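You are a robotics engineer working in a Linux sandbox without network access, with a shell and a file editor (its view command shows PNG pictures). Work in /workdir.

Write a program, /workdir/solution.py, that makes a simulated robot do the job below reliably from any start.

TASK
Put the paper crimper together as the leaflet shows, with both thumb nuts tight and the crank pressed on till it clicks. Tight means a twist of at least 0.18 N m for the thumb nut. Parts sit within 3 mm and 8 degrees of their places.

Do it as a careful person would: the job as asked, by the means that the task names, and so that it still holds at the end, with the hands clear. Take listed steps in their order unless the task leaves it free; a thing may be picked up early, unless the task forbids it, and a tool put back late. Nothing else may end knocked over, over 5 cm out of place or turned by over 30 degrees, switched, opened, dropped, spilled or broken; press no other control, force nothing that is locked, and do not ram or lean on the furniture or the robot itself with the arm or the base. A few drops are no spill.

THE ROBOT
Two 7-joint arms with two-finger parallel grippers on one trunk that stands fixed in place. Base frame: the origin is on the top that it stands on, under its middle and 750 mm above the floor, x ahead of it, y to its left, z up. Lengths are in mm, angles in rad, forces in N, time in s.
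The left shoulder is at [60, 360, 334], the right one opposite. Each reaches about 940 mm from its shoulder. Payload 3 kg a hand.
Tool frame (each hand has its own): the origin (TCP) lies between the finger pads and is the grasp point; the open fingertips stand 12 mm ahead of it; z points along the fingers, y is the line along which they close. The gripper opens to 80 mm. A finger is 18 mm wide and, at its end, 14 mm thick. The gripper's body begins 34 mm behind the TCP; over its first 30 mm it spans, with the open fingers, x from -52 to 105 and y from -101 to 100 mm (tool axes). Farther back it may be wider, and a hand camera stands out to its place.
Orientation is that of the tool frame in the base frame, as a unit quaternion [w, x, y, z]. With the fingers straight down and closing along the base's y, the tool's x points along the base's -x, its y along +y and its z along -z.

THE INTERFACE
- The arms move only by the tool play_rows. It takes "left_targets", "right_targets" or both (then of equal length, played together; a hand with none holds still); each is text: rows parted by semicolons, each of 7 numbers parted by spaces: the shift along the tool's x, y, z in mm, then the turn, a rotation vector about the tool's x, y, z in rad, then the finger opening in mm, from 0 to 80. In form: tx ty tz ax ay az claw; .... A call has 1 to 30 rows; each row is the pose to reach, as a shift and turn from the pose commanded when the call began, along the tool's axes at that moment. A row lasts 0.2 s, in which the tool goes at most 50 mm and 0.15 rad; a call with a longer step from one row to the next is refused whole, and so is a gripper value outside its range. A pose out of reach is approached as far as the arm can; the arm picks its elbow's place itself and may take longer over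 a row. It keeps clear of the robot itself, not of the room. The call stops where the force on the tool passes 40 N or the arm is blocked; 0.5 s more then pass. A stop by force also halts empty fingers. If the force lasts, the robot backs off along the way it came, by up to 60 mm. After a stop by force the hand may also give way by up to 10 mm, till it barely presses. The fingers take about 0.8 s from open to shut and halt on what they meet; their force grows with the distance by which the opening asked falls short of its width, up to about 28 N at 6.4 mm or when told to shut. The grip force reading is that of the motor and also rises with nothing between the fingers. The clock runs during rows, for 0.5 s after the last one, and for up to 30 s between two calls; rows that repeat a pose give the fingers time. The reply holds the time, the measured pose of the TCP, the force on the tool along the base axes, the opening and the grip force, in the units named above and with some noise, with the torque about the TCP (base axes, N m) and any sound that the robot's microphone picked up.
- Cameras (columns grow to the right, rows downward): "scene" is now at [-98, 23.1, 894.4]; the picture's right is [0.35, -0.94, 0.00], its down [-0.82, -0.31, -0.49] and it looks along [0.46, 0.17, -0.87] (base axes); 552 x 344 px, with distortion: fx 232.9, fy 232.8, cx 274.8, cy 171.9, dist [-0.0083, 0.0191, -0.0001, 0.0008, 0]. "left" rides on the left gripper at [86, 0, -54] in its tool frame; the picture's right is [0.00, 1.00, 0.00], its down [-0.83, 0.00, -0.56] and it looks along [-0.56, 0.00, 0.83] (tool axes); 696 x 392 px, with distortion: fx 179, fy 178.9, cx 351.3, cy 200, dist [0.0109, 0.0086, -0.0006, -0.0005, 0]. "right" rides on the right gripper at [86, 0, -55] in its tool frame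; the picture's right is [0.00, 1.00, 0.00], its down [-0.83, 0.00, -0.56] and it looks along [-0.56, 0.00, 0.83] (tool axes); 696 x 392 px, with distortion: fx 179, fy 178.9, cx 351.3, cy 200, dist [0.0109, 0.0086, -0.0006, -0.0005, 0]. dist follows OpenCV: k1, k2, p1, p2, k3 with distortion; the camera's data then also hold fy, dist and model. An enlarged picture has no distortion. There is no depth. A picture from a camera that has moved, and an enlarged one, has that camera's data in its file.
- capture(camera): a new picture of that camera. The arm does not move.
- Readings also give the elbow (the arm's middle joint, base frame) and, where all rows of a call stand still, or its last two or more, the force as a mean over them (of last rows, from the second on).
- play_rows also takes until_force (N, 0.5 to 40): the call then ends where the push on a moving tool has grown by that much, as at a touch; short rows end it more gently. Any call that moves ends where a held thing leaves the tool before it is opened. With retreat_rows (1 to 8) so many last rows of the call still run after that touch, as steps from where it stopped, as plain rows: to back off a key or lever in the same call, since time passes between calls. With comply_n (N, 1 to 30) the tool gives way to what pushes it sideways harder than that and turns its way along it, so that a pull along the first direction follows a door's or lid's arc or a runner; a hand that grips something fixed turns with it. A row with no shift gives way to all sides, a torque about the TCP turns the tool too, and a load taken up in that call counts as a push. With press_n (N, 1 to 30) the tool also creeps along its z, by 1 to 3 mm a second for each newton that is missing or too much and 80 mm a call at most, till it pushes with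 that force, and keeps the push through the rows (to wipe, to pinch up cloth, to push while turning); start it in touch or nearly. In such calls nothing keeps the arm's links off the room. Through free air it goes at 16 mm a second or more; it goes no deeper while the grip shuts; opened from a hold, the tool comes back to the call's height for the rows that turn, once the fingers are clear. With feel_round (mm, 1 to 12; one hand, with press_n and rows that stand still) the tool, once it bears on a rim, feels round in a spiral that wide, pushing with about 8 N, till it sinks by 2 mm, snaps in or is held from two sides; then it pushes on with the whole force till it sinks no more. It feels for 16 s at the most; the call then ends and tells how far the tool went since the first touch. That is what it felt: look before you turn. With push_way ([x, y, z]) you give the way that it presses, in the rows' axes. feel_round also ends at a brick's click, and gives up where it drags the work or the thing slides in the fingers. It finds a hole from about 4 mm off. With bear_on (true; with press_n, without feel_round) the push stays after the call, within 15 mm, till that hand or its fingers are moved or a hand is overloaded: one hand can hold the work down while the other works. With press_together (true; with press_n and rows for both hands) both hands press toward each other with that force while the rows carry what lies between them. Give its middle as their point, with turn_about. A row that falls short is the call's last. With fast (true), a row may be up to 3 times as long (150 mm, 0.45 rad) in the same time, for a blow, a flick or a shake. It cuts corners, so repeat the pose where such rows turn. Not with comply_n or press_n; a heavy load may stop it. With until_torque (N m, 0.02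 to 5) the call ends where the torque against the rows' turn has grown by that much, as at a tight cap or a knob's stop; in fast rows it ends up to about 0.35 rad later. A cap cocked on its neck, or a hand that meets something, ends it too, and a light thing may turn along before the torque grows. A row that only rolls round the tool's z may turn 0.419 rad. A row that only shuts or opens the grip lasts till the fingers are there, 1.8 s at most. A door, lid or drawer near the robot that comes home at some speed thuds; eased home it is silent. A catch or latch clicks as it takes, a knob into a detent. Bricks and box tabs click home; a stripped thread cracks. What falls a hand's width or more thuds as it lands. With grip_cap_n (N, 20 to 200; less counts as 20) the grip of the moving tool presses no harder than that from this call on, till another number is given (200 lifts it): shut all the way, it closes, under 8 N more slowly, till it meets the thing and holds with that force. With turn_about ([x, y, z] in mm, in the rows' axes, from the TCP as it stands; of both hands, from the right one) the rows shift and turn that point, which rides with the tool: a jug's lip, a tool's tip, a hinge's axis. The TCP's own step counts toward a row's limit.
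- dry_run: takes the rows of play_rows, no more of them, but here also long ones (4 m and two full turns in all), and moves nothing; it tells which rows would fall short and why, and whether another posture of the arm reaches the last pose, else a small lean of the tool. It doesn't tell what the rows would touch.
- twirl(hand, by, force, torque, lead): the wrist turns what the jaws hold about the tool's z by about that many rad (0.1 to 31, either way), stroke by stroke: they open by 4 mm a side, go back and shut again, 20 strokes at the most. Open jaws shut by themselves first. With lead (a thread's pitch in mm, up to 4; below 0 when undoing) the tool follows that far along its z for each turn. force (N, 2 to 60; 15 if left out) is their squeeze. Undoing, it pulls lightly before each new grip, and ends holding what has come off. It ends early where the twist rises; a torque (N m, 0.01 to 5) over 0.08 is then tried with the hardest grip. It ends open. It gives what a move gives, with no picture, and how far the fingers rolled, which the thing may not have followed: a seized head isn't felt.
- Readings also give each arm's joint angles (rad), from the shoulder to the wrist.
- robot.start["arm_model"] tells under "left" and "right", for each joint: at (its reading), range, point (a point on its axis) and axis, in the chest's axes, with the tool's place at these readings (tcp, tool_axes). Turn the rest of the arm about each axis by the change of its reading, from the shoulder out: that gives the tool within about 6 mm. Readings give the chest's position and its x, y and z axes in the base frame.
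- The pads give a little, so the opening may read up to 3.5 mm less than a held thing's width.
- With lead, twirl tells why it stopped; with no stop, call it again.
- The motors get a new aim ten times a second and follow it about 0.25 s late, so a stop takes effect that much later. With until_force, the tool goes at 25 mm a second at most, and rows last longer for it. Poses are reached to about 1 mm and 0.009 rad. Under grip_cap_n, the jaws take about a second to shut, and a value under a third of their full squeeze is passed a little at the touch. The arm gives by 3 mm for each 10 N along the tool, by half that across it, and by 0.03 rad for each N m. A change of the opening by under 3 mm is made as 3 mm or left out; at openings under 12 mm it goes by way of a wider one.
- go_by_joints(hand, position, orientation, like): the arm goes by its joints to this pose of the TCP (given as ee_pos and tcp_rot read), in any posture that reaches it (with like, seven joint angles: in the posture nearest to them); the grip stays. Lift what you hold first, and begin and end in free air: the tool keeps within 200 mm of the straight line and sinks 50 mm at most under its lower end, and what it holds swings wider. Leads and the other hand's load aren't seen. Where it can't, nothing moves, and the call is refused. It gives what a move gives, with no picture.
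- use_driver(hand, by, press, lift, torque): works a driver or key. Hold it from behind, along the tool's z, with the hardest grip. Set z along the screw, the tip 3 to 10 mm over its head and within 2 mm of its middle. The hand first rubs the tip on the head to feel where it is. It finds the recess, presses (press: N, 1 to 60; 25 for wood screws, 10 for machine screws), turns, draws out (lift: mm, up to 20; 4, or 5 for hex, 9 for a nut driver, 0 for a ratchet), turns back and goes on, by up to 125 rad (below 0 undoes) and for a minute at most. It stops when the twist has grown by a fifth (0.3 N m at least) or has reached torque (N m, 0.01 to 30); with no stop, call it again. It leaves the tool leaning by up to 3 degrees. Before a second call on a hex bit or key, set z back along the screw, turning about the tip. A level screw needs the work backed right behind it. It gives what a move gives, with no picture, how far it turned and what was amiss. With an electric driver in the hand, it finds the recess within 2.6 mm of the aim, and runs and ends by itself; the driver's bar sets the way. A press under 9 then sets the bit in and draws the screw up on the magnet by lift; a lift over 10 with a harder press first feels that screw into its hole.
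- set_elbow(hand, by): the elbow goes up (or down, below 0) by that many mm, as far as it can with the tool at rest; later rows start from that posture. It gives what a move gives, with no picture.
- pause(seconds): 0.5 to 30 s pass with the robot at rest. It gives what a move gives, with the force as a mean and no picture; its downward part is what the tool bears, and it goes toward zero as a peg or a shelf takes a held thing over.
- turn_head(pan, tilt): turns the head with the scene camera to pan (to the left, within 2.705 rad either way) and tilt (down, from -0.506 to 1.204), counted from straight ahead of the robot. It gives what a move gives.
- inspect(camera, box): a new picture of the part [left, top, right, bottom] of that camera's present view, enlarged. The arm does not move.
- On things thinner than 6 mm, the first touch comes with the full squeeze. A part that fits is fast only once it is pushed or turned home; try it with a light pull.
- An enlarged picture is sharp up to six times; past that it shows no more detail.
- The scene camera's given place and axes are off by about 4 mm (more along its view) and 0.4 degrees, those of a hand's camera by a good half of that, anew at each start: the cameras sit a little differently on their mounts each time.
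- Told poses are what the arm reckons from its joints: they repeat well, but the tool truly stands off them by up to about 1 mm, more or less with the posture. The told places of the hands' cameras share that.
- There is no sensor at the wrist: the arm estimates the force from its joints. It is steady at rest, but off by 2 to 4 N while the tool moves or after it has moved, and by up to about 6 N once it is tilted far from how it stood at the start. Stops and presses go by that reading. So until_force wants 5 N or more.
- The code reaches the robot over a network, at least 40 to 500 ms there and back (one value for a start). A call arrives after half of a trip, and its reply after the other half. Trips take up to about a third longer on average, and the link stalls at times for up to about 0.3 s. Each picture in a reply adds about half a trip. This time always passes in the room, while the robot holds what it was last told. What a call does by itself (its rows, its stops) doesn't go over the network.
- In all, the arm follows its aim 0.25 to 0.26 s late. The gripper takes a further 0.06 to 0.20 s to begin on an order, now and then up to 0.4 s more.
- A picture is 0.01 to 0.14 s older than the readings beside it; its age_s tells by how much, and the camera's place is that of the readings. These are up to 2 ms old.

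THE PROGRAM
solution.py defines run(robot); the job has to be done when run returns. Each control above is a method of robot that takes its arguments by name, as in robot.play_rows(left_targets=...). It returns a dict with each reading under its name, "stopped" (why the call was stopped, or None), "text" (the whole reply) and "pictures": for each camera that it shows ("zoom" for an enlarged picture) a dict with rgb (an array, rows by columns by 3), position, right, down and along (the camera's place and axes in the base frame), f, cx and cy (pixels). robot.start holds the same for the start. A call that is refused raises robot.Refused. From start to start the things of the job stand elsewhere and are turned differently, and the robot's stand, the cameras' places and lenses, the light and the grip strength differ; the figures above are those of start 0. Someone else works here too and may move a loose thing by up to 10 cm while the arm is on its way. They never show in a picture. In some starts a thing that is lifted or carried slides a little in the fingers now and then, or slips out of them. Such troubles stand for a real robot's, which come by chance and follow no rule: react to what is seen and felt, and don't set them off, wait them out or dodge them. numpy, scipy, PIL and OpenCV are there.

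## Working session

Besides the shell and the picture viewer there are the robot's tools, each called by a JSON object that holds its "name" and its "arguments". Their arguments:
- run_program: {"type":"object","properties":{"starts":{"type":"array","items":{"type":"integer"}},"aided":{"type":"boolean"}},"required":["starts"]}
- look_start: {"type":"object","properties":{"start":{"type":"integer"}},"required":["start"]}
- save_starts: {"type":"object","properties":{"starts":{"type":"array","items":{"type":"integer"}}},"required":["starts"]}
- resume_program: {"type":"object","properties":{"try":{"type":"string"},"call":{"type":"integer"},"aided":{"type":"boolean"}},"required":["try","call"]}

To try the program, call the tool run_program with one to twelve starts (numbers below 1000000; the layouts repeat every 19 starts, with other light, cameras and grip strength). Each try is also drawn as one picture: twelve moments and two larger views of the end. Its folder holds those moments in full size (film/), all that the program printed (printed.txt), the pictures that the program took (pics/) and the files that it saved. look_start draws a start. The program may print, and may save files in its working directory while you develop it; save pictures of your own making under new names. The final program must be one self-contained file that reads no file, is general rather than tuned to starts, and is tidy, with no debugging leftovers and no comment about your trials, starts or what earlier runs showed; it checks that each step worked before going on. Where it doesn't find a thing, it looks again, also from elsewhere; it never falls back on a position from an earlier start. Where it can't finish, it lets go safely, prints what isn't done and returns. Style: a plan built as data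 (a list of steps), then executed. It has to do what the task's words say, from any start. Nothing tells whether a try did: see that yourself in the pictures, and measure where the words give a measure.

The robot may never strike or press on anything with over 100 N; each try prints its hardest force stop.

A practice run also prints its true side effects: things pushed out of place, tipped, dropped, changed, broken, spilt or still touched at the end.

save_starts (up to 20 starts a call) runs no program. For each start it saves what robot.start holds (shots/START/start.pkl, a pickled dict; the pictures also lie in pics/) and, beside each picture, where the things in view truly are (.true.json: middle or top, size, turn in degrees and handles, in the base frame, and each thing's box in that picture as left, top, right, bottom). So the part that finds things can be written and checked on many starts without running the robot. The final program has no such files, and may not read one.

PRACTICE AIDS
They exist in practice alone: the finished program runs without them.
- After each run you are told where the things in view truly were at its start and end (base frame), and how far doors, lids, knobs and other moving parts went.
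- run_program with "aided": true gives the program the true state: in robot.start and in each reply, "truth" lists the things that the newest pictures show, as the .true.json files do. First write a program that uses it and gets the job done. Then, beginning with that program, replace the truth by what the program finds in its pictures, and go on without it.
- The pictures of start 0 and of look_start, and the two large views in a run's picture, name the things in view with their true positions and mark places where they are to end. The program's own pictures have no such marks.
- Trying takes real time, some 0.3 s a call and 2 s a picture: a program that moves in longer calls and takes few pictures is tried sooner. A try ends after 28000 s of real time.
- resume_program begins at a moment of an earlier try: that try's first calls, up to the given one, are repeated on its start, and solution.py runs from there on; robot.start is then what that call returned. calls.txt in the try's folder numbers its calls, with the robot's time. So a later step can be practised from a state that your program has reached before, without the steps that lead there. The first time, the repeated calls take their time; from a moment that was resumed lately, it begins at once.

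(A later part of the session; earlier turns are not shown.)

```bash
cd /workdir && cat src/60_plan.py
```

```text
# ---------------------------------------------------------------- choosing ways for the arms

Way = namedtuple('Way', 'cost index goal posture')
NO_WAY = Way(np.inf, None, None, None)
FLOOR_GAP = 1.0


def balls(points, radius):
    return np.c_[points, np.broadcast_to(radius, len(points))]


def limb_balls(chain, postures):
    """Balls that fill the arm from the elbow to the hand, for each posture."""
    tools, joints, _ = chain.forward(postures)
    elbow, wrist = joints[:, 3], joints[:, 4]
    stem = [tools[:, :3, 3] - back * tools[:, :3, 2] for back in (140, 190, 240)]
    centres = [elbow + (wrist - elbow) * share for share in (0, 0.25, 0.5, 0.75, 1)] + stem
    radii = np.tile([70, 62, 58, 55, 62, 50, 50, 50], (len(postures), 1))
    return np.dstack([np.stack(centres, 1), radii])


def thing_balls(thing):
    if thing.kind in SLABS:
        return balls(thing.skin[thing.shape.skin[:, 2] > SLABS[thing.kind][2] + 1], 0)
    if thing.kind != 'leaflet':
        return balls(thing.skin, 0)
    # What stands behind the leaflet's line is not surveyed, so that line is kept as a wall.
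    wall = [(x, 56, z) for x in span(-620, 620, 22) for z in span(0, 200, 22) if abs(x) > 210]
    return np.vstack([balls(thing.skin, 3), balls(carry(upright(thing.pose), wall), 10)])


class Room:
    """What an arm has to keep clear of: the things, the robot's columns and the parked arm."""

    def __init__(self, arm, other, things, shunned):
        self.arm, self.things, self.shunned = arm, things, shunned
        foot = other.chain.points[0] * [1, 1, 0]
        heights = span(0, 620, 25)
        column = balls(foot + np.outer(heights, UP), np.interp(heights, (200, 350), (100, 114)))
        self.own_column = column[heights < 334] * [1, -1, 1, 1]
        self.balls = np.vstack([balls(np.outer(span(0, 850, 30), UP), 65), column,
                                limb_balls(other.chain, PARKED[None])[0] + [0, 0, 0, 30],
                                *map(thing_balls, things)])

    def floor_gap(self, points):
        low = points[points[:, 2] < points[:, 2].min() + PLATE_TOP]
        return (low[:, 2] - floor_height(self.things, low, grow=1.5)).min()

    def bulk_gap(self, shape, T):
        """The least distance from a shape's boxes and rods to anything but the floor."""
        every = np.vstack([self.balls, self.own_column])
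        near = every[norm(every[:, :3] - carry(T, shape.middle), axis=1) - every[:, 3]
                     < shape.radius + 20]
        local, gap = carry(inv(T), near[:, :3]), 20.0
        beyond = [np.maximum(box[0::2] - local, local - box[1::2]) for box in shape.boxes]
        beyond += [np.c_[norm(local[:, :2] - (x, y), axis=1) - radius,
                         np.maximum(foot - local[:, 2], local[:, 2] - top)]
                   for x, y, radius, foot, top in shape.rods]
        for out in beyond:
            distance = norm(np.maximum(out, 0), axis=1) + np.minimum(out.max(1), 0) - near[:, 3]
            gap = distance.min(initial=gap)
        return gap

    def hand_gap(self, T, opening):
        hand = hand_shape(round(opening))
        if self.floor_gap(carry(T, hand.skin)) < FLOOR_GAP - 0.1:
            return -1.0
        return self.bulk_gap(hand, T)

    def crowding(self, points):
        """By how many mm things stand too near each point to leave room for a hand."""
        every = np.vstack([self.balls, self.own_column])
        every = every[every[:, 2] - every[:, 3] < 150]
        wanted = every[:, 3] + np.where(every[:, 2] + every[:, 3] > 50, 110, 60)
        return (wanted - cdist(points[:, :2], every[:, :2])).max(1)

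    def fits(self, shape, T):
        """Whether a thing could lie there, if only just."""
        return self.bulk_gap(shape, T) > -1 and self.floor_gap(carry(T, shape.skin)) > -4

    def load_gap(self, T):
        if not self.arm.load:
            return 20.0
        shape, place = self.arm.load.shape, T @ self.arm.hold
        return min(self.bulk_gap(shape, place), self.floor_gap(carry(place, shape.skin)))

    def limb_gap(self, posture):
        limb = limb_balls(self.arm.chain, posture[None])[0]
        gaps = cdist(limb[:, :3], self.balls[:, :3]) - limb[:, 3:] - self.balls[:, 3]
        return min(gaps.min(), (limb[:, 2] - limb[:, 3]).min())

    def gaps_along(self, postures, opening):
        """The clearances while the joints turn steadily from posture to posture."""
        steps = np.vstack([np.linspace(a, b, int(np.abs(b - a).max() / 0.08) + 2)
                           for a, b in zip(postures, postures[1:])])
        for T, posture in zip(self.arm.chain.forward(steps)[0], steps):
            yield min(self.hand_gap(T, opening), self.load_gap(T), self.limb_gap(posture))

    def route(self, start, end, opening):
        """The postures to pass on the shortest clear route from one to another, or None."""
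        between = np.linspace(start, end, 6)
        lifted = self.arm.chain.forward(between)[0]
        lifted[:, :3, 3] = np.clip(lifted[:, :3, 3] + 60 * UP, [250, -330, 220], [300, 330, 420])
        stops = np.array([(up, folded(q[0], q[6]))
                          for q, up in zip(between, self.arm.chain.solve(lifted, between, 14)[0])])
        early, late = np.vstack(stops[:3]), np.vstack(stops[3:])
        routes = [[], *([q] for q in (*early, *late)), *product(early, late)]
        routes.sort(key=lambda vias: np.abs(np.diff([start, *vias, end], axis=0)).max(1).sum()
                    + 0.4 * len(vias))
        at_ends = min(min(self.gaps_along([q, q], opening)) for q in (start, end))
        for need in (min(15, at_ends - 1), min(5, at_ends - 3)):
            for vias in routes:
                if all(gap >= need for gap in self.gaps_along([start, *vias, end], opening)):
                    return vias
        return None

    def postures(self, paths, seeds):
        """For each path and seed: the postures along it and their room to the joints' ends."""
        chain, count = self.arm.chain, len(seeds)
        q, postures, rooms = np.tile(seeds, (len(paths), 1)), [], []
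        for goals in np.repeat(paths, count, 0).swapaxes(0, 1):
            q, room = chain.solve(goals, q, 14 if postures else 36)
            postures.append(q)
            rooms.append(room)
        return (np.stack(postures, 1).reshape(len(paths), count, -1, 7),
                np.min(rooms, 0).reshape(len(paths), count))

    def best(self, paths, opening, costs=0.0, seeds=None):
        """The easiest of the paths. Each lists tool poses, from the innermost to its entry."""
        paths = np.array(paths)
        gaps = np.array([self.path_gap(path, opening) for path in paths])
        costs = costs + 0.25 * np.maximum(8 - gaps, 0) + [self.shuns(path[-1]) for path in paths]
        kept = np.flatnonzero(gaps > 0.7)
        if not len(kept):
            return NO_WAY
        if seeds is None:
            out = paths[kept[0], 0, :3, 3] - self.arm.chain.points[0]
            swing = np.arctan2(out[1], out[0]) * self.arm.chain.axes[0, 2]
            seeds = [[swing, 0, 0, 2.2, twisted, 1, roll]
                     for twisted in (0, -1.5, 1.5) for roll in (-2.6, -0.8, 1)]
        postures, rooms = self.postures(paths[kept], seeds)
        entry = postures[:, :, -1]
        costs = (costs[kept, None] + 2.5 * np.maximum(1 - rooms, 0)
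                 + np.abs(entry) @ [0, 0, 0.2, 0, 0.1, 0, 0]
                 + 0.04 * np.abs(entry - self.arm.posture).max(2))
        costs[rooms < 0.15] = np.inf
        best = NO_WAY
        for at in zip(*np.unravel_index(costs.argsort(None), costs.shape)):
            if costs[at] >= best.cost:
                break
            gap = min(map(self.limb_gap, postures[at]))
            cost = costs[at] + 0.05 * max(25 - gap, 0)
            if gap > 3 and cost < best.cost:
                best = Way(cost, kept[at[0]], paths[kept[at[0]], -1], entry[at])
        return best

    def path_gap(self, path, opening):
        gap = self.load_gap(path[-1])
        for T in path:
            gap = gap if gap <= 0 else min(gap, self.hand_gap(T, opening))
        return gap

    def shuns(self, goal):
        """How much a goal is like one that the arm has failed to reach."""
        misses = [inv(T) @ goal for side, T in self.shunned if side == self.arm.side]
        return sum(5 if norm(untwist(miss)[3:]) < 0.35 else 1.5 for miss in misses
                   if norm(carry(miss, [0, 0, -200]) + [0, 0, 200]) < 35)

    def over_floor(self, T, opening, most):
        """The tool pose, raised a little if its fingers would touch the floor."""
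        lack = FLOOR_GAP - self.floor_gap(carry(T, hand_shape(round(opening)).skin))
        return shift(z=np.clip(lack, 0, most)) @ T


# ---------------------------------------------------------------- how the parts are held and seated

Grip = namedtuple('Grip', 'tool width cost cant spare', defaults=(0, 3.5))
Grip.__doc__ = """The tool's pose in the part's frame, and the part's width between the fingers.

With a `cant` the hand comes leaning toward one finger, and the part rights itself between the pads.
The grip still holds when the floor keeps the fingers `spare` mm higher.
"""
Part = namedtuple('Part', 'turns spins grips tilts contact guided seat home phase')
Part.__doc__ = """How a kind of part is handled; the heights are those of its foot over the table.

`turns` leave it looking the same, and it may go on turned by any of `spins`. It can be put down on
the table at any of the `tilts`. Coming down on the base, it may first touch at `contact`, can be
let go from `guided` on, and is at rest at `seat`; it counts as placed under `home`. Its x axis
then points `phase` degrees from the base's.
"""


def spins(step):
    return [turn('z', angle) for angle in np.arange(0, 359, step)]


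def either_way_up(turns, height):
    return turns + [shift(z=height) @ turn('x', 180) @ T for T in turns]


def grip(point, width, pitch=0, depth=0.0, azimuth=0.0, cant=0, cost=0.0):
    """The tool aims at a point of the part, and its TCP stops `depth` short of it."""
    return Grip(downward(point, azimuth, pitch) @ shift(z=-depth), width,
                cost + (abs(pitch) / 25) ** 0.5 + abs(cant) / 10, cant)


def floor_depth(slant, radius):
    """How short the TCP must stop of a lying cylinder's axis for the fingers to clear the floor."""
    slant = np.radians(slant)
    return max(PAD_TIP + PAD_HALF * np.tan(slant) - (radius - FLOOR_GAP - 0.3) / np.cos(slant), 0)


def side_grip(point, radius, pitch, azimuth=0.0, cost=0.0):
    """Across a cylinder that lies on its side."""
    return grip(point, 2 * radius, pitch, floor_depth(90 - abs(pitch), radius), azimuth, cost=cost)


def flat_grips(point, width, radius, ups, closings):
    """On two flat faces of a part that lies with one of `ups` up: good for moving it elsewhere."""
    return [Grip(pose(point) @ up @ downward((0, 0, 0), closing, slant)
                 @ shift(z=-floor_depth(abs(slant), radius)),
                 width, cost=1.5 + abs(slant) / 40, spare=7.5)
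            for up, closing, slant in product(ups, closings, (0, 25, -15))]


def crank_grips(pitch, azimuth):
    """On the knob and on the hub of a crank that lies flat; one finger just clears its arm."""
    slant = np.radians(90 - abs(pitch))
    beyond = PAD_TIP - floor_depth(90 - abs(pitch), 8)
    knob = 28 + beyond * np.sin(slant) + PAD_HALF * np.cos(slant)
    hub = 17.7 - 5.3 * np.tan(slant) - PAD_HALF / np.cos(slant)
    return [side_grip((35.2, 0, knob), 8, pitch, azimuth),
            side_grip((0, 0, hub), 9, pitch, azimuth, cost=0.3)]


def upside_down_grip(height, width, slant):
    """With the pads' lowest corners on a part that lies on its head, to turn it onto its rim."""
    tool = downward((0, 0, height - FLOOR_GAP), 0, 180 + slant)
    return Grip(tool @ shift(x=np.sign(slant) * PAD_HALF, z=-PAD_TIP), width, 3 if slant else 5)


SIDE_PITCHES = (65, 78, 90, -45, -60, -75)
ON_TEETH, BETWEEN_TEETH = 90, 90 + TOOTH / 2
FLAT = [turn('x', 90), turn('x', -90)]
ROLLER_GRIPS = ([grip((0, 0, 33), 46, p, min(1 + abs(p) / 5, 6), BETWEEN_TEETH, cant)
                 for p in (0, 18, -18, 27, -27, -36) for cant in (0, 10, -10)]
                + [grip((0, 0, 27), 48, p, 6, ON_TEETH, cost=0.3)
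                   for p in (-33, -40, -60, -110, 60, 68, 90, 125, 150)]
                + flat_grips((0, -19, 18), 36, 24, FLAT[:1], (0,)))
SLEEVE_GRIPS = ([grip((0, 0, 33 - abs(p) / 8), 18, p) for p in (0, 25, -25)]
                + [side_grip((0, 0, 27), 9, p) for p in SIDE_PITCHES]
                + flat_grips((0, 0, 19.5), 39, 9, [turn('y', 90)], [90]))
BRIDGE_GRIPS = [grip((x, 0, 4), 28, p, 10.5, cant=cant, cost=x / 30)
                for x, p, cant in product((0, 43), (0, 15, -15), (0, 10, -10))]
NUT_GRIPS = ([grip((0, 0, 9.5), 27, p, 7.5)
              for p in (0, 18, -18, 28, -28, 40, -35, 52, *SIDE_PITCHES, 105, 120, -90, -105)]
             + [upside_down_grip(14, 27, slant) for slant in (-28, 0, 52)])
CRANK_GRIPS = ([grip((0, 0, 24), 18, azimuth=a) for a in (0, 180)]
               + [grip((35.2, 0, 42), 16, p, azimuth=a, cost=1.5)
                  for p in (0, 30, -30) for a in (0, 180)]
               + [held_by for p in SIDE_PITCHES for a in (90, -90) for held_by in crank_grips(p, a)]
               + flat_grips((0, 0, 13), 26, 9, FLAT, (0, 180))
               + flat_grips((35.2, 0, 33.2), 29.5, 8, FLAT, (0, 180))
               + flat_grips((16.5, 0, 22), 51, 8, FLAT, (90, -90)))

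ROLLER = Part(spins(TOOTH), spins(TOOTH), ROLLER_GRIPS, (0, 90, -90), 35, 27, 16.1, 18.3, 0)
PARTS = {
    'idler roller': ROLLER,
    'drive roller': ROLLER._replace(contact=52.1, phase=TOOTH / 2),
    'sleeve': Part(either_way_up(spins(15), 39), spins(15), SLEEVE_GRIPS, (0,),
                   75, 60, 15.5, 17.7, 0),
    'bridge': Part(either_way_up(spins(180), 8), spins(180), BRIDGE_GRIPS, (0,),
                   79.3, 60, 54.5, 56.5, 0),
    'thumb nut': Part(spins(15), spins(15), NUT_GRIPS, (0, 98, -98), 75, 72, 70.7, 72.5, 0),
    'crank': Part(spins(360), spins(TOOTH), CRANK_GRIPS, (), 79.3, 75.5, 65.3, 77, TOOTH / 2),
}
FINGER_PLAY = 7
CARRY_HEIGHT = 100


def from_above(tool):
    """Whether the fingers point downward and close about level."""
    return tool[2, 2] < -0.5 and abs(tool[2, 1]) < 0.3


def way_to_pick(room, thing, held_by):
    """The way to take a thing with a grip, the tool's pose at the grasp, and the thing's."""
    opening = held_by.width + FINGER_PLAY
    places = [thing.pose @ T for T in PARTS[thing.kind].turns]
    places = [T for T in places if from_above(T @ held_by.tool)]
    grasps = [room.over_floor(T @ held_by.tool @ turn('x', held_by.cant), opening, held_by.spare)
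              for T in places]
    paths = [[T, shift(z=35) @ T, shift(z=CARRY_HEIGHT) @ T, T @ shift(z=-35), T @ shift(z=-95)]
             for T in grasps]
    raised = [(G - T @ held_by.tool)[2, 3] for G, T in zip(grasps, places)]
    way = room.best(paths, opening, 0.15 * np.array(raised)) if paths else NO_WAY
    return (way, None, None) if way is NO_WAY else (way, grasps[way.index], places[way.index])


def way_to_seat(room, kind, hold, width, seats):
    """The way to lower a held part onto one of its seats, and the part's pose when it is let go."""
    part, opening, tool = PARTS[kind], width + FINGER_PLAY, inv(hold)
    most, best = part.guided - part.seat, (NO_WAY, None)
    for least in span(0, most, 15) if most > 15 else [0]:
        if best[0].cost < 0.04 * least + 0.5:
            break
        drops = [next((drop for drop in span(least, most, 3)
                       if room.hand_gap(shift(z=drop) @ seat @ tool, opening) > 1.5), most)
                 for seat in seats]
        releases = [shift(z=drop) @ seat for drop, seat in zip(drops, seats)]
        paths = [[T @ tool, T @ tool @ shift(z=-25),
                  *(shift(z=share * (CARRY_HEIGHT - T[2, 3])) @ T @ tool for share in (0.5, 1))]
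                 for T in releases]
        way = room.best(paths, opening, 0.04 * np.array(drops))
        if way.cost < best[0].cost:
            best = way, releases[way.index]
    return best


def resting_places(room, thing, attitudes):
    """Poses of a thing on the freest spots, for each attitude turned every way."""
    spots = np.array([(x, y, 0) for x in span(170, 350, 15) for y in span(-260, 260, 15)])
    spots[:, 2] = floor_height(room.things, spots, -thing.shape.radius - 5)
    spots = spots[(spots[:, 2] == floor_height(room.things, spots, thing.shape.radius + 5))
                  & (spots[:, 2] < PLATE_TOP)]
    crowding = room.crowding(spots)
    for _ in range(4):
        spot = spots[crowding.argmin()]
        crowding[norm(spots - spot, axis=1) < 60] = np.inf
        for R in (spin @ pose(rotation=T[:3, :3]) for T in attitudes for spin in spins(45)):
            lowest = carry(R, thing.shape.skin)[:, 2].min()
            foot = np.r_[carry(R, thing.shape.middle)[:2], lowest - 0.5]
            if room.bulk_gap(thing.shape, pose(spot - foot) @ R) > 5:
                yield pose(spot - foot) @ R


def shoves(room, thing):
    """Paths on which the shut fingers push a thing along, each with the poses that it passes."""
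    tip = [*thing.middle[:2], (thing.skin[:, 2].min() + thing.middle[2]) / 2 + 3]
    for bearing, yaw, pitch in product(range(0, 360, 30), range(0, 360, 45), (0, -25, 25, 35, 45)):
        along = carry(turn('z', bearing), [1, 0, 0])
        at = room.over_floor(downward(tip, bearing + yaw, pitch) @ shift(z=-PAD_TIP), 0, 10)
        starts = (pose(-back * along) @ at for back in span(22, 62, 5))
        start = next((T for T in starts if room.hand_gap(T, 0) > 1.5), None)
        for length in (20, 50) if start is not None else ():
            stroke = [pose(share * (length + 4) * along) @ start for share in (1, 0.5, 0)]
            yield (stroke + [shift(z=35) @ start, shift(z=CARRY_HEIGHT) @ start],
                   [pose(way * along) @ thing.pose for way in span(10, length, 10)])


def way_to_look(room, point, rolls, height=100):
    """The way to hover over a point with room for the rolls, in degrees, of the hand."""
    pitches = np.repeat([0, 20, -20], 12)
    hovers = [downward(point, 30 * k, pitch) @ shift(z=-height) for k, pitch in enumerate(pitches)]
    paths = [[T @ turn('z', roll) for roll in (*rolls[::-1], 0)] for T in hovers]
    return room.best(paths, 70, np.abs(pitches) / 20)
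```

```bash
cd /workdir && sed -n 1,340p src/70_job.py
```

```text
# ---------------------------------------------------------------- the job

ATTEMPTS = 4
CHANGE_OF_ARM, DETOUR = 0.25, 4.0
NUT_WIDTH, NUT_OPENING, HUB_WIDTH = 27, 36, 18
TOUCH = 10
THREAD_PITCH, NUT_SEAT, STROKE = 1.25, 62.5, 3.8
TIGHT = 0.3
CRANK_TOP, CRANK_PUSHES = 26.0, (33, 38)

Grasp = namedtuple('Grasp', 'cost arm way grip tool place direct')


class Job:
    def __init__(self, robot):
        self.link = Link(robot)
        self.scene = Camera(self.link, 'scene')
        self.arms = {side: Arm(self.link, side) for side in ('left', 'right')}
        self.base, self.loose, self.mounted = None, [], []
        self.shunned, self.detours = [], []

    # -------- what is where

    @property
    def things(self):
        return ([self.base] if self.base else []) + self.loose + self.mounted

    def group(self, thing):
        return self.loose if thing.seat is None else self.mounted

    def missing(self):
        kinds = list(INVENTORY)
        for thing in self.things:
            kinds.remove(thing.kind)
        return kinds

    def mounted_at(self, kind, x):
        there = (t for t in self.mounted if t.kind == kind and abs(t.seat[0, 3] - x) < 20)
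        return next(there, None)

    def assembly(self):
        """The base, flat on the table, with all that is on it."""
        return Thing('base', upright(shift(z=-self.base.pose[2, 3]) @ self.base.pose),
                     Assembly(self.mounted))

    def place_base(self, T):
        self.base.pose = T
        for thing in self.mounted:
            thing.pose = T @ thing.seat

    def survey(self):
        """Finds the base and all that is loose: with the scene camera, then with the hands'."""
        for arm in self.arms.values():
            self.park(arm)
        self.link.call('turn_head', pan=0.0, tilt=1.15)
        place = camera_pose(self.link.call('capture', camera='scene')['pictures']['scene'])
        patches = [rectangle(x - 110, x + 110, y - 195, y + 195, 0, 2)[:, :3]
                   for x in (200, 380) for y in (320, 30, -260)]
        former = self.assembly() if self.base else None
        self.base, self.loose = None, []
        try:
            self.take_stock([self.scene.enlarge(place, patch, 15) for patch in patches], former)
            for arm, y in zip(self.arms.values(), (-40, 40)):
                if self.missing():
                    self.travel(arm, way_to_look(self.room(arm), (260, y, 0), (), height=290))
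                    self.take_stock([arm.look(patch, 15) for patch in patches], former)
            if self.base is None:
                raise Setback('the base is not to be seen')
        finally:
            if former and self.base is None:
                self.base = Thing('base', former.pose)

    def take_stock(self, views, former):
        survey = Survey(views)
        if self.base is None:
            found = survey.find('base', [], like=former)
            if found is None:
                return
            self.base = Thing('base', found.pose)
            way = 1 if former else survey.pinker_end(found.pose)
            self.place_base(found.pose @ turn('z', 0 if way > 0 else 180))
        for thing in self.things:
            survey.cover(thing)
        for kind in self.missing():
            thing = survey.find(kind, self.things)
            if thing:
                seat = inv(self.base.pose) @ thing.pose
                if kind == 'thumb nut' and norm(np.abs(seat[:2, 3]) - (POST_X, 0)) < 10:
                    thing.seat, thing.rivals = seat, [*thing.rivals, shift(z=8)]
                self.group(thing).append(thing)
                survey.cover(thing)

    def calibrate(self, side):
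        """Measures, on the bare base, how the hand's camera sits and how far the others are off."""
        arm, base = self.arms[side], self.base
        way = way_to_look(self.room(arm), base.pose[:3, 3], (75, 150), height=125)
        if not self.travel(arm, way, 70):
            raise Setback(f'the {side} arm does not get to the base')
        arm.camera.mount_error, views = np.eye(4), []
        for roll in (0, 75, 75):
            arm.move(arm.aim @ turn('z', roll))
            views.append(arm.look(base.skin, 14))
        pad_view = arm.look(carry(arm.tool, finger_shape(70).edges[:, :3]), 6)
        pads, pad_view.screens = pad_view.screens[0], []
        surveyed = base.pose
        arm.camera.mount_error, T = fit_mount(views, surveyed, pad_view, pads)
        if support(views, BASE_CIRCLES, T) < 0.5 or support([pad_view], *pads) < 0.3:
            raise Setback(f'the {side} camera could not be calibrated')
        arm.camera.offset[2] -= T[2, 3]
        arm.aim = shift(z=-T[2, 3]) @ arm.aim
        base.pose = upright(shift(z=-T[2, 3]) @ T)
        correction = (base.pose - surveyed)[:3, 3] * [1, 1, 0]
        self.scene.offset += correction
        for thing in self.loose:
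            thing.pose = pose(correction) @ thing.pose

    def glances(self, arm, points, margin):
        """Two views of the points from well apart; the hand ends where it began."""
        here = arm.aim
        changes = [turn('z', 70), turn('z', -70), turn('z', 45), turn('z', -45),
                   shift(y=55, z=-15), shift(y=-55, z=-15), shift(z=-50)]
        paths = [[here @ twist(untwist(change) / 2), here @ change] for change in changes]
        way = self.room(arm).best(paths, arm.read('width'), np.array([0, 0, 0.6, 0.6, 1, 1, 3]),
                                  seeds=[arm.posture])
        views = []
        if way is not NO_WAY:
            arm.move(way.goal)
            views.append(arm.look(points, margin))
            arm.move(here)
        return views + [arm.look(points, margin)]

    def measure_base(self, arm):
        """Looks at the base from where the hand is, and gives those views."""
        views = self.glances(arm, np.vstack([t.skin for t in [self.base, *self.mounted]]), 6)
        whole = self.assembly()
        if not locate(views, whole, self.loose):
            raise Setback('the base is not where it was')
        self.place_base(whole.pose)
        return views

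    def tip_offset(self, views, x, top):
        """How far the tip of the post or shaft at x stands from where the base's pose puts it."""
        expected = self.base.pose @ shift(x, 0, top)
        T = fit(views, TIP, expected, [1, 1, 0.5, 0.01, 0.01, 0.01], reach=1.5)
        return (T - expected)[:2, 3] * (support(views, TIP, T) > 0.5)

    def hover_near(self, thing, arms=None):
        """Brings the handiest of the arms over a thing, with its fingers out of the view."""
        for _ in range(ATTEMPTS):
            arm, way = self.easiest(lambda arm: way_to_look(self.room(arm), thing.middle, ()), arms)
            if self.travel(arm, way, 70):
                return arm
        raise Setback(f'no hand gets near the {thing.kind}')

    def examine(self, arm, thing):
        """Measures a thing, and the loose ones that lie next to it, from close by."""
        self.hover_near(thing, [arm])
        near = [t for t in thing.neighbours(self.loose, gap=25) if t.kind not in SLABS]
        views = self.glances(arm, np.vstack([t.skin for t in [thing, *near]]), 20)
        if not locate(views, thing, self.things):
            raise Setback(f'the {thing.kind} is not where it was seen')
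        for other in near:
            locate(views, other, self.things)

    def still_there(self, arm, thing):
        """Whether one more look shows a thing where it was measured."""
        view, around = arm.look(thing.skin, 12), thing.neighbours(self.things)
        T = fit([view], *thing, [4, 4, 0.1, 0.1, 0.1, 1], around)
        ray = thing.middle - view.pose[:3, 3]
        across = norm(np.cross((T - thing.pose)[:3, 3], ray)) / norm(ray)
        return across < 2.2 and support([view], thing.shape, T, around) > 0.35

    def measure_hold(self, arm):
        """Looks how the load sits in the fingers; it may have slid down, now or when lifted."""
        thing, axes = arm.load, arm.tool[:3, :3]
        view = arm.look(thing.skin, 10)
        view.screens.pop()
        ups = UP, thing.pose[:3, :3] @ arm.taken_from[2, :3]
        starts = [pose(side * axes @ (2, 0, 1.5) - slide * up) @ thing.pose
                  for slide, up, side in product(range(0, 16, 3), ups, (0, 1, -1))]
        fits = [fit([view], thing.shape, T, [3, 0.5, 3, 1, 10, 5], reach=reach, axes=axes)
                for T, reach in product(starts, (2, 5))]
        T = max(fits, key=lambda T: support([view], thing.shape, T)
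                - 0.003 * norm((T - thing.pose)[:3, 3]))
        if support([view], thing.shape, T) < LIKELY:
            raise Setback(f'the {thing.kind} does not sit in the fingers as it should')
        thing.pose, arm.hold = T, inv(arm.tool) @ T

    # -------- getting about

    def other(self, arm):
        return next(other for other in self.arms.values() if other is not arm)

    def room(self, arm, but=None):
        return Room(arm, self.other(arm), [t for t in self.things if t is not but], self.shunned)

    def rise(self, arm, height=CARRY_HEIGHT):
        """Lifts the fingers and their load straight up, to that height at least."""
        points = carry(arm.aim, hand_shape(round(arm.opening)).skin)
        lowest = min(points[:, 2].min(), arm.load.skin[:, 2].min() if arm.load else np.inf)
        if lowest < height - 2:
            arm.move(shift(z=height - lowest) @ arm.aim, step=25)

    def park(self, arm):
        if arm.parked:
            return
        if self.base is None:
            self.rise(arm, 330)
            aside = arm.go(folded(-0.9))
        else:
            aside = any(self.follow(arm, folded(-0.9)) for _ in range(ATTEMPTS))
        if not (aside and arm.go(PARKED)):
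            raise Setback(f'the {arm.side} arm cannot be parked')

    def follow(self, arm, posture, goal=None):
        """Takes a clear route to a posture, and tells whether the arm got there.

        An arm that gets stuck beside the other one is drawn back toward the middle of the table.
        """
        vias = self.room(arm).route(arm.posture, posture, arm.read('width'))
        if vias is not None and all(map(arm.go, vias)) and arm.go(posture, goal):
            return True
        self.rise(arm)
        inward = (320 - arm.aim[0, 3], -arm.aim[1, 3], 0)
        arm.move(pose(np.clip(inward, -80, 80)) @ arm.aim, step=5, until_force=TOUCH)
        return False

    def travel(self, arm, way, opening=None):
        """Takes the arm to where a way is entered; a way that it cannot get to is shunned."""
        if way is NO_WAY:
            raise Setback(f'the {arm.side} arm finds no way')
        self.park(self.other(arm))
        if arm.parked:
            arm.go(folded(-0.6))
        if opening is not None and abs(opening - arm.opening) > 2:
            arm.set_fingers(opening)
        self.shunned.append((arm.side, way.goal))
        arrived = self.follow(arm, way.posture, way.goal)
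        if arrived:
            self.shunned.pop()
        else:
            self.follow(arm, folded(0))
        return arrived

    def reachable(self, arm, way, goal):
        """Asks the robot itself; a way that it turns down is shunned from then on."""
        if arm.can_move(goal):
            return True
        self.shunned.append((arm.side, way.goal))
        return False

    def easiest(self, find_way, arms=None):
        """The arm whose way is the easier one, and that way; the arm at work is preferred."""
        ways = [(arm, find_way(arm)) for arm in arms or self.arms.values()]
        return min(ways, key=lambda entry: entry[1].cost + CHANGE_OF_ARM * entry[0].parked)

    # -------- handling the parts

    def seats(self, kind, x):
        part, idler = PARTS[kind], self.mounted_at('idler roller', -PIN_X)
        phase = part.phase - (heading(idler.seat) if kind == 'drive roller' and idler else 0)
        seat = self.base.pose @ shift(x, 0, part.seat) @ turn('z', phase)
        return [seat @ spin for spin in part.spins]

    def choose_grasp(self, thing, x):
        """The grasp that suits both the picking and the seating at x best, or None.

        A grasp with which the thing cannot be seated will do for moving it to a better spot.
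        """
        rooms = {arm: self.room(arm, but=thing) for arm in self.arms.values()}
        options = [(held_by.cost + CHANGE_OF_ARM * arm.parked, held_by, arm)
                   for held_by, arm in product(PARTS[thing.kind].grips, rooms)]
        choice = None
        for cost, held_by, arm in sorted(options, key=lambda option: option[0]):
            least = choice.cost if choice else np.inf
            if cost + 0.3 > least:
                break
            way, tool, place = way_to_pick(rooms[arm], thing, held_by)
            if cost + way.cost < least:
                seating, _ = way_to_seat(rooms[arm], thing.kind, inv(held_by.tool), held_by.width,
                                         self.seats(thing.kind, x))
                hand = carry(held_by.tool, hand_shape(round(held_by.width)).skin)
                can_be_stood_up = hand[:, 2].min() > FLOOR_GAP
                detour = DETOUR * (1 if can_be_stood_up or thing.kind == 'crank' else 1.5)
                tried = sum(held_by is other for other in self.detours)
                cost += way.cost + min(seating.cost, detour) + tried
                if cost < least:
                    choice = Grasp(cost, arm, way, held_by, tool, place, seating.cost < detour)
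        return choice

    def pick(self, thing, x):
        """Takes up a loose thing that is to go on the base at x, and gives the grasp."""
        seen_by = None
        for _ in range(2 * ATTEMPTS):
            grasp = self.choose_grasp(thing, x)
            arm = grasp.arm if grasp else self.arms['right' if thing.middle[1] > 0 else 'left']
            if arm is not seen_by:
                self.examine(arm, thing)
                seen_by = arm
                continue
            if grasp is None:
                self.nudge(arm, thing, x)
                seen_by = None
                continue
            if not self.travel(arm, grasp.way, grasp.grip.width + FINGER_PLAY):
                continue
            if not self.still_there(arm, thing):
                seen_by = None
            elif self.reachable(arm, grasp.way, grasp.tool):
                self.take(thing, grasp)
                return grasp
        raise Setback(f'the {thing.kind} could not be approached')

    def close_in(self, arm, tool, free):
        """Advances along the fingers to a pose; the last mm, from `free` on, by touch."""
        arm.move(tool @ shift(z=-free))
        arm.move(tool, step=4.5, until_force=TOUCH)
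        if norm((arm.tool - tool)[:3, 3]) > 2.5:
            raise Setback('the fingers met something on their way')

    def take(self, thing, grasp):
        arm, uncant = grasp.arm, turn('x', -grasp.grip.cant)
        self.close_in(arm, grasp.tool, 55)
        if not -4 < arm.set_fingers(0) - grasp.grip.width < 2.5 + abs(grasp.grip.cant):
            raise Setback(f'the fingers did not close on the {thing.kind}')
        self.group(thing).remove(thing)
        arm.load, arm.taken_from, seat, thing.seat = thing, grasp.place, thing.seat, None
        self.link.sounds.clear()
        arm.hold = inv(arm.tool @ uncant) @ grasp.place
        arm.hold[1, 3] = inv(grasp.grip.tool)[1, 3]
        if seat is None:
            arm.move(shift(z=20) @ arm.aim, step=8)
        elif not self.comes_off(arm):
            self.let_go(arm, self.base.pose @ seat)
            raise Setback(f'the {thing.kind} is caught on the base')
        self.rise(arm)

    def comes_off(self, arm):
```

```bash
cd /workdir && sed -n 341,700p src/70_job.py
```

```text
        """Draws the load off the base with a light pull; one that is caught stays where it is."""
        here = arm.aim
        if arm.move(shift(z=20) @ here, step=2, until_force=TOUCH):
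            return True
        arm.move(here)
        return False

    def let_go(self, arm, seat=None):
        """Opens the fingers a little and draws them back; the load may drop onto a seat."""
        thing, arm.load = arm.load, None
        if thing and seat is not None:
            thing.rivals, thing.pose = [inv(seat) @ thing.pose], seat
            thing.seat, thing.placed = inv(self.base.pose) @ seat, False
        if thing:
            self.group(thing).append(thing)
        if arm.opening == 0 and arm.read('width') > 4:
            arm.set_fingers(arm.read('width') + FINGER_PLAY + 2)
        if arm.tool[2, 3] < CARRY_HEIGHT + 20:
            arm.move(arm.aim @ shift(z=-25), step=12)
            self.rise(arm)

    def most_promising(self, room, paths, opening, kind, places, x):
        """The way among the paths that leaves a part best placed for going on the base at x."""
        crowding = room.crowding(np.array([carry(T, SHAPES[kind].middle) for T in places]))
        costs, judged = np.array([lean(T) for T in places]) / 30 + crowding.clip(0) / 15, set()
        for _ in range(25):
            way = room.best(paths, opening, costs)
            if way is NO_WAY or x is None or way.index in judged:
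                break
            judged.add(way.index)
            then = self.choose_grasp(Thing(kind, places[way.index]), x)
            costs[way.index] += then.cost if then else 30
            if then and then.direct and then.cost < DETOUR:
                break
        return way

    def nudge(self, arm, thing, x):
        """Pushes a thing that no grasp reaches to a freer place."""
        room, nearest = self.room(arm, but=thing), min(thing.middle[0], MAST_SHADOW) - 1
        free = [(path, places[-1]) for path, places in shoves(self.room(arm), thing)
                if all(room.fits(thing.shape, T) for T in places)
                and carry(places[-1], thing.shape.middle)[0] > nearest]
        if not free:
            raise Setback(f'no grasp reaches the {thing.kind}')
        paths, places = zip(*free)
        self.group(thing).remove(thing)
        way = self.most_promising(room, paths, 0, thing.kind, places, x)
        self.group(thing).append(thing)
        if self.travel(arm, way, 0):
            end, _, start, *_ = paths[way.index]
            if arm.move(start, step=4.5, until_force=TOUCH):
                arm.move(end, step=4, until_force=TOUCH)
                thing.pose = places[way.index]
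                arm.move(pose(0.1 * (start - end)[:3, 3]) @ arm.aim)
            self.rise(arm)

    def set_aside(self, arm, x=None):
        """Puts the load on a free spot, if it can on one from which it will go on the base at x."""
        self.rise(arm)
        thing, room = arm.load, self.room(arm)
        across = np.r_[0, 0, 0, inv(arm.hold)[:3, 1]]
        tilted = [twist(np.radians(tilt) * across) for tilt in PARTS[thing.kind].tilts]
        rests = list(resting_places(room, thing, tilted + [arm.taken_from]))
        opening = arm.read('width') + FINGER_PLAY
        releases = [room.over_floor(rest @ inv(arm.hold), opening, 6) for rest in rests]
        paths = [[T, T @ shift(z=-25), shift(z=CARRY_HEIGHT) @ T] for T in releases]
        way = self.most_promising(room, paths, opening, thing.kind, rests, x)
        if not self.travel(arm, way):
            raise Setback(f'the {thing.kind} cannot be put down')
        rest = paths[way.index][0]
        arm.move(shift(z=25) @ rest, step=15)
        arm.move(shift(z=-1) @ rest, step=2, until_force=TOUCH)
        self.let_go(arm)

    def lower(self, arm, release):
        """Threads the load onto its pin or post; tells whether it went on far enough to let go."""
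        part = PARTS[arm.load.kind]

        def down_to(height, **options):
            arm.move(shift(z=height - release[2, 3]) @ release @ inv(arm.hold), **options)
            return arm.load.pose[2, 3] < height + 1.2

        down_to(CARRY_HEIGHT - 5)
        down_to(part.contact + 3, step=20)
        for _ in range(2):
            entry = max(part.contact - 7, release[2, 3])
            free = arm.load.pose[2, 3] < entry + 1.2 or down_to(entry, step=1.2, until_force=TOUCH)
            if free and down_to(release[2, 3], step=2.5, until_force=TOUCH):
                return True
            blocked = arm.load.pose[2, 3]
            if blocked < part.guided:
                return True
            down, spiral = -UP @ arm.tool[:3, :3], 1 if blocked < part.contact - 4 else 2.5
            arm.play([[0] * 7] * 2, press_n=9, push_way=down.tolist(), feel_round=spiral)
            if arm.load.pose[2, 3] < max(part.guided, min(blocked - 2.5, release[2, 3] + 3.5)):
                return True
            release = shift(*(arm.load.pose - release)[:2, 3]) @ release
        return False

    def seat(self, arm, x):
        """Puts the load on the base at x; tells whether this grip got it there."""
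        kind, width = arm.load.kind, arm.read('width') + 1
        for _ in range(ATTEMPTS):
            way, release = way_to_seat(self.room(arm), kind, arm.hold, width, self.seats(kind, x))
            if way is NO_WAY:
                break
            if not self.travel(arm, way):
                continue
            views = self.measure_base(arm)
            self.measure_hold(arm)
            seat = min(self.seats(kind, x), key=lambda seat: norm((seat - release)[:3, :3]))
            braced = self.mounted_at('bridge', 0)
            off = self.tip_offset(views, x, PARTS[kind].contact) if braced else (0, 0)
            way, release = way_to_seat(self.room(arm), kind, arm.hold, width, [shift(*off) @ seat])
            if way is not NO_WAY and self.reachable(arm, way, release @ inv(arm.hold)):
                if self.lower(arm, release) or not self.comes_off(arm):
                    self.let_go(arm, seat)
                    return True
                self.rise(arm)
        return False

    def in_place(self, arm, thing, x, below=None):
        """Whether a look shows the thing on its pin or post at x, and its foot below a height."""
        thing.placed = False
        if not locate(self.measure_base(arm), thing, self.things):
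            self.mounted.remove(thing)
            raise Setback(f'the {thing.kind} is not on the base')
        seat = thing.seat = inv(self.base.pose) @ thing.pose
        centred = norm(seat[:2, 3] - (x, 0)) < 2 and lean(seat) < 6
        if centred and seat[2, 3] < PARTS[thing.kind].home:
            thing.seat, thing.placed = shift(x, 0, seat[2, 3]) @ turn('z', heading(seat)), True
        return thing.placed and (below is None or seat[2, 3] < below)

    def mount(self, kind, x):
        """Sees to it that a part of a kind sits on the base at x."""
        spares = [t for t in self.things if t.kind == kind and not t.placed]
        upright_first = min(spares, key=lambda t: lean(t.pose) > 20, default=None)
        thing = self.mounted_at(kind, x) or upright_first
        if thing is None:
            raise Setback(f'no {kind} is to be seen')
        if thing in self.mounted and not thing.placed:
            self.in_place(self.hover_near(thing), thing, x)
        if thing.placed:
            return
        for _ in range(ATTEMPTS):
            grasp = self.pick(thing, x)
            if not (grasp.direct and self.seat(grasp.arm, x)):
                self.detours.append(grasp.grip)
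                self.set_aside(grasp.arm, x)
            elif self.in_place(grasp.arm, thing, x):
                return
        raise Setback(f'the {kind} does not go on')

    # -------- working on the mounted parts

    def hover_over(self, thing, x, height, opening, azimuths, rolls=()):
        """Brings a hand over a mounted thing, ready to come down to that height on it and to roll.

        Gives the arm and the tool's pose at that height, by a new look.
        """
        def find_way(arm):
            grasps = [thing.pose @ downward((0, 0, height), azimuth) for azimuth in azimuths]
            paths = [[T @ turn('z', roll) for roll in (*rolls[::-1], 0)] + [shift(z=45) @ T]
                     for T in grasps]
            return self.room(arm, but=thing).best(paths, opening)

        for _ in range(ATTEMPTS):
            arm, way = self.easiest(find_way)
            if not self.travel(arm, way, opening):
                continue
            if not self.in_place(arm, thing, x):
                raise Setback(f'the {thing.kind} is no longer in its place')
            grasp = pose(thing.pose[:3, 3] + height * UP, way.goal[:3, :3])
            if self.reachable(arm, way, grasp):
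                return arm, grasp
        raise Setback(f'the {thing.kind} is out of reach')

    def regrip(self, arm, grasp, back):
        """Opens, rolls back by an angle to the grasp, and shuts again."""
        if back:
            arm.set_fingers(NUT_OPENING)
            arm.roll(-back)
        if norm(untwist(inv(arm.aim) @ grasp) * np.repeat([1, 60], 3)) > 0.8:
            arm.move(grasp)
        if arm.set_fingers(0) < NUT_WIDTH - 4:
            raise Setback('the fingers did not close on the thumb nut')

    def tighten(self, x):
        """Screws a nut down in strokes, then turns on in small steps till it is tight."""
        self.mount('thumb nut', x)
        nut, height = self.mounted_at('thumb nut', x), 17
        arm, grasp = self.hover_over(nut, x, height, NUT_OPENING,
                                     range(0, 360, 15), np.degrees(span(0, STROKE, 0.55))[1:])
        self.close_in(arm, grasp, 22)
        idle = arm.twist_felt
        to_go, rolled, tight, stops = nut.seat[2, 3] - NUT_SEAT, 0.0, False, 0
        for stroke in range(24):
            self.regrip(arm, grasp, rolled)
            advance = np.clip(to_go, 0, THREAD_PITCH * STROKE / (2 * np.pi))
            if stroke == 0 and to_go > 4:
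                arm.roll(STROKE, advance, press_n=6)
            elif stops >= (2 if to_go > 2 else 1):
                tight, stops = self.turn_tight(arm, idle), 0
            else:
                free = arm.roll(STROKE, advance, until_torque=0.25) and to_go > -1
                stops = 0 if free else stops + 1
            if tight:
                break
            rolled = np.radians((heading(grasp) - heading(arm.tool) + 20) % 360 - 20)
            advance = THREAD_PITCH * rolled / (2 * np.pi)
            grasp, to_go = shift(z=-np.clip(to_go, 0, advance)) @ grasp, to_go - advance
        self.let_go(arm)
        nut.rivals = [shift(z=up) for up in (4, 8)]
        nut.seat[2, 3] = NUT_SEAT
        if not self.in_place(arm, nut, x, NUT_SEAT + 1.5) or not tight:
            raise Setback('the thumb nut is not down and tight')

    def turn_tight(self, arm, idle):
        """Turns on in small steps; tells whether the nut is tight.

        It is when it holds a high twist for three steps, or till its knurl wedges the jaws apart.
        """
        twists, narrowest = [0.0, 0.0], arm.read('width')
        for _ in range(12):
            arm.roll(0.12)
            twists.append(arm.twist_felt - idle)
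            narrowest = min(narrowest, arm.read('width'))
            wedged = arm.read('width') > narrowest + 0.6
            if min(twists[-3:]) > TIGHT or wedged and max(twists[-2:]) > TIGHT:
                return True
        return False

    def press_crank(self):
        """Pushes on the hub with the shut fingers till the crank clicks."""
        self.mount('crank', PIN_X)
        crank, seat = self.mounted_at('crank', PIN_X), PARTS['crank'].seat
        arm, touch = self.hover_over(crank, PIN_X, CRANK_TOP + PAD_TIP, 0, (0, 180))
        for push in CRANK_PUSHES:
            if not self.clicked():
                arm.move(shift(z=4) @ touch, step=15)
                arm.move(shift(z=seat - crank.seat[2, 3] - 14) @ touch, step=0.8, until_force=push)
        arm.move(shift(z=45) @ touch, step=15)
        crank.rivals = [shift(z=seat - crank.seat[2, 3])]
        if not self.in_place(arm, crank, PIN_X, seat + 1.5) or not self.clicked():
            raise Setback('the crank has not clicked home')

    def clicked(self):
        return any(word in sound for sound in self.link.sounds for word in ('snap', 'click'))

    def aim_crank(self):
        """Turns the crank to where the leaflet shows it."""
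        crank, opening = self.mounted_at('crank', PIN_X), HUB_WIDTH + FINGER_PLAY
        for _ in range(ATTEMPTS):
            roll = wrap(heading(crank.seat) - PARTS['crank'].phase)
            if abs(roll) < 3:
                return
            roll = np.clip(roll, -100, 100)
            arm, grasp = self.hover_over(crank, PIN_X, 24, opening, (0, 180), span(0, roll, 30)[1:])
            self.close_in(arm, grasp, 22)
            arm.set_fingers(0)
            arm.move(arm.aim @ turn('z', roll), until_torque=0.6)
            crank.seat = crank.seat @ turn('z', -roll)
            self.place_base(self.base.pose)
            self.let_go(arm)
            if not self.in_place(arm, crank, PIN_X, PARTS['crank'].seat + 1.5):
                raise Setback('the crank is no longer home')
        raise Setback('the crank does not turn')

    def clear_hands(self):
        for arm in self.arms.values():
            if arm.load:
                self.set_aside(arm)
            self.let_go(arm)
            self.park(arm)

    def persist(self, name, action, arguments):
        """Carries out a step; after a setback it clears the hands, looks again and tries anew."""
        for attempt in range(2 * ATTEMPTS):
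            try:
                if attempt:
                    self.clear_hands()
                    self.survey()
                action(self, *arguments)
                return True
            except Setback as setback:
                print(f'{name}: {setback}')
        return False


PLAN = [
    ('find the parts', Job.survey),
    ('calibrate the left camera', Job.calibrate, 'left'),
    ('calibrate the right camera', Job.calibrate, 'right'),
    ('idler roller on the white pin', Job.mount, 'idler roller', -PIN_X),
    ('drive roller on the pink pin', Job.mount, 'drive roller', PIN_X),
    ('first sleeve on its post', Job.mount, 'sleeve', -POST_X),
    ('second sleeve on its post', Job.mount, 'sleeve', POST_X),
    ('bridge over the posts and shafts', Job.mount, 'bridge', 0.0),
    ('first thumb nut on its post', Job.mount, 'thumb nut', -POST_X),
    ('first thumb nut tight', Job.tighten, -POST_X),
    ('second thumb nut on its post', Job.mount, 'thumb nut', POST_X),
    ('second thumb nut tight', Job.tighten, POST_X),
    ('crank on the drive shaft', Job.mount, 'crank', PIN_X),
    ('crank pressed till it clicks', Job.press_crank),
    ('crank turned as in the leaflet', Job.aim_crank),
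    ('hands clear', Job.clear_hands),
]


def run(robot):
    job = Job(robot)
    for number, (name, action, *arguments) in enumerate(PLAN):
        if not job.persist(name, action, arguments):
            try:
                job.clear_hands()
            except Setback as setback:
                print(f'hands clear: {setback}')
            print('Not done:', '; '.join(step[0] for step in PLAN[number:]))
            return
    print('The paper crimper is put together.')
```

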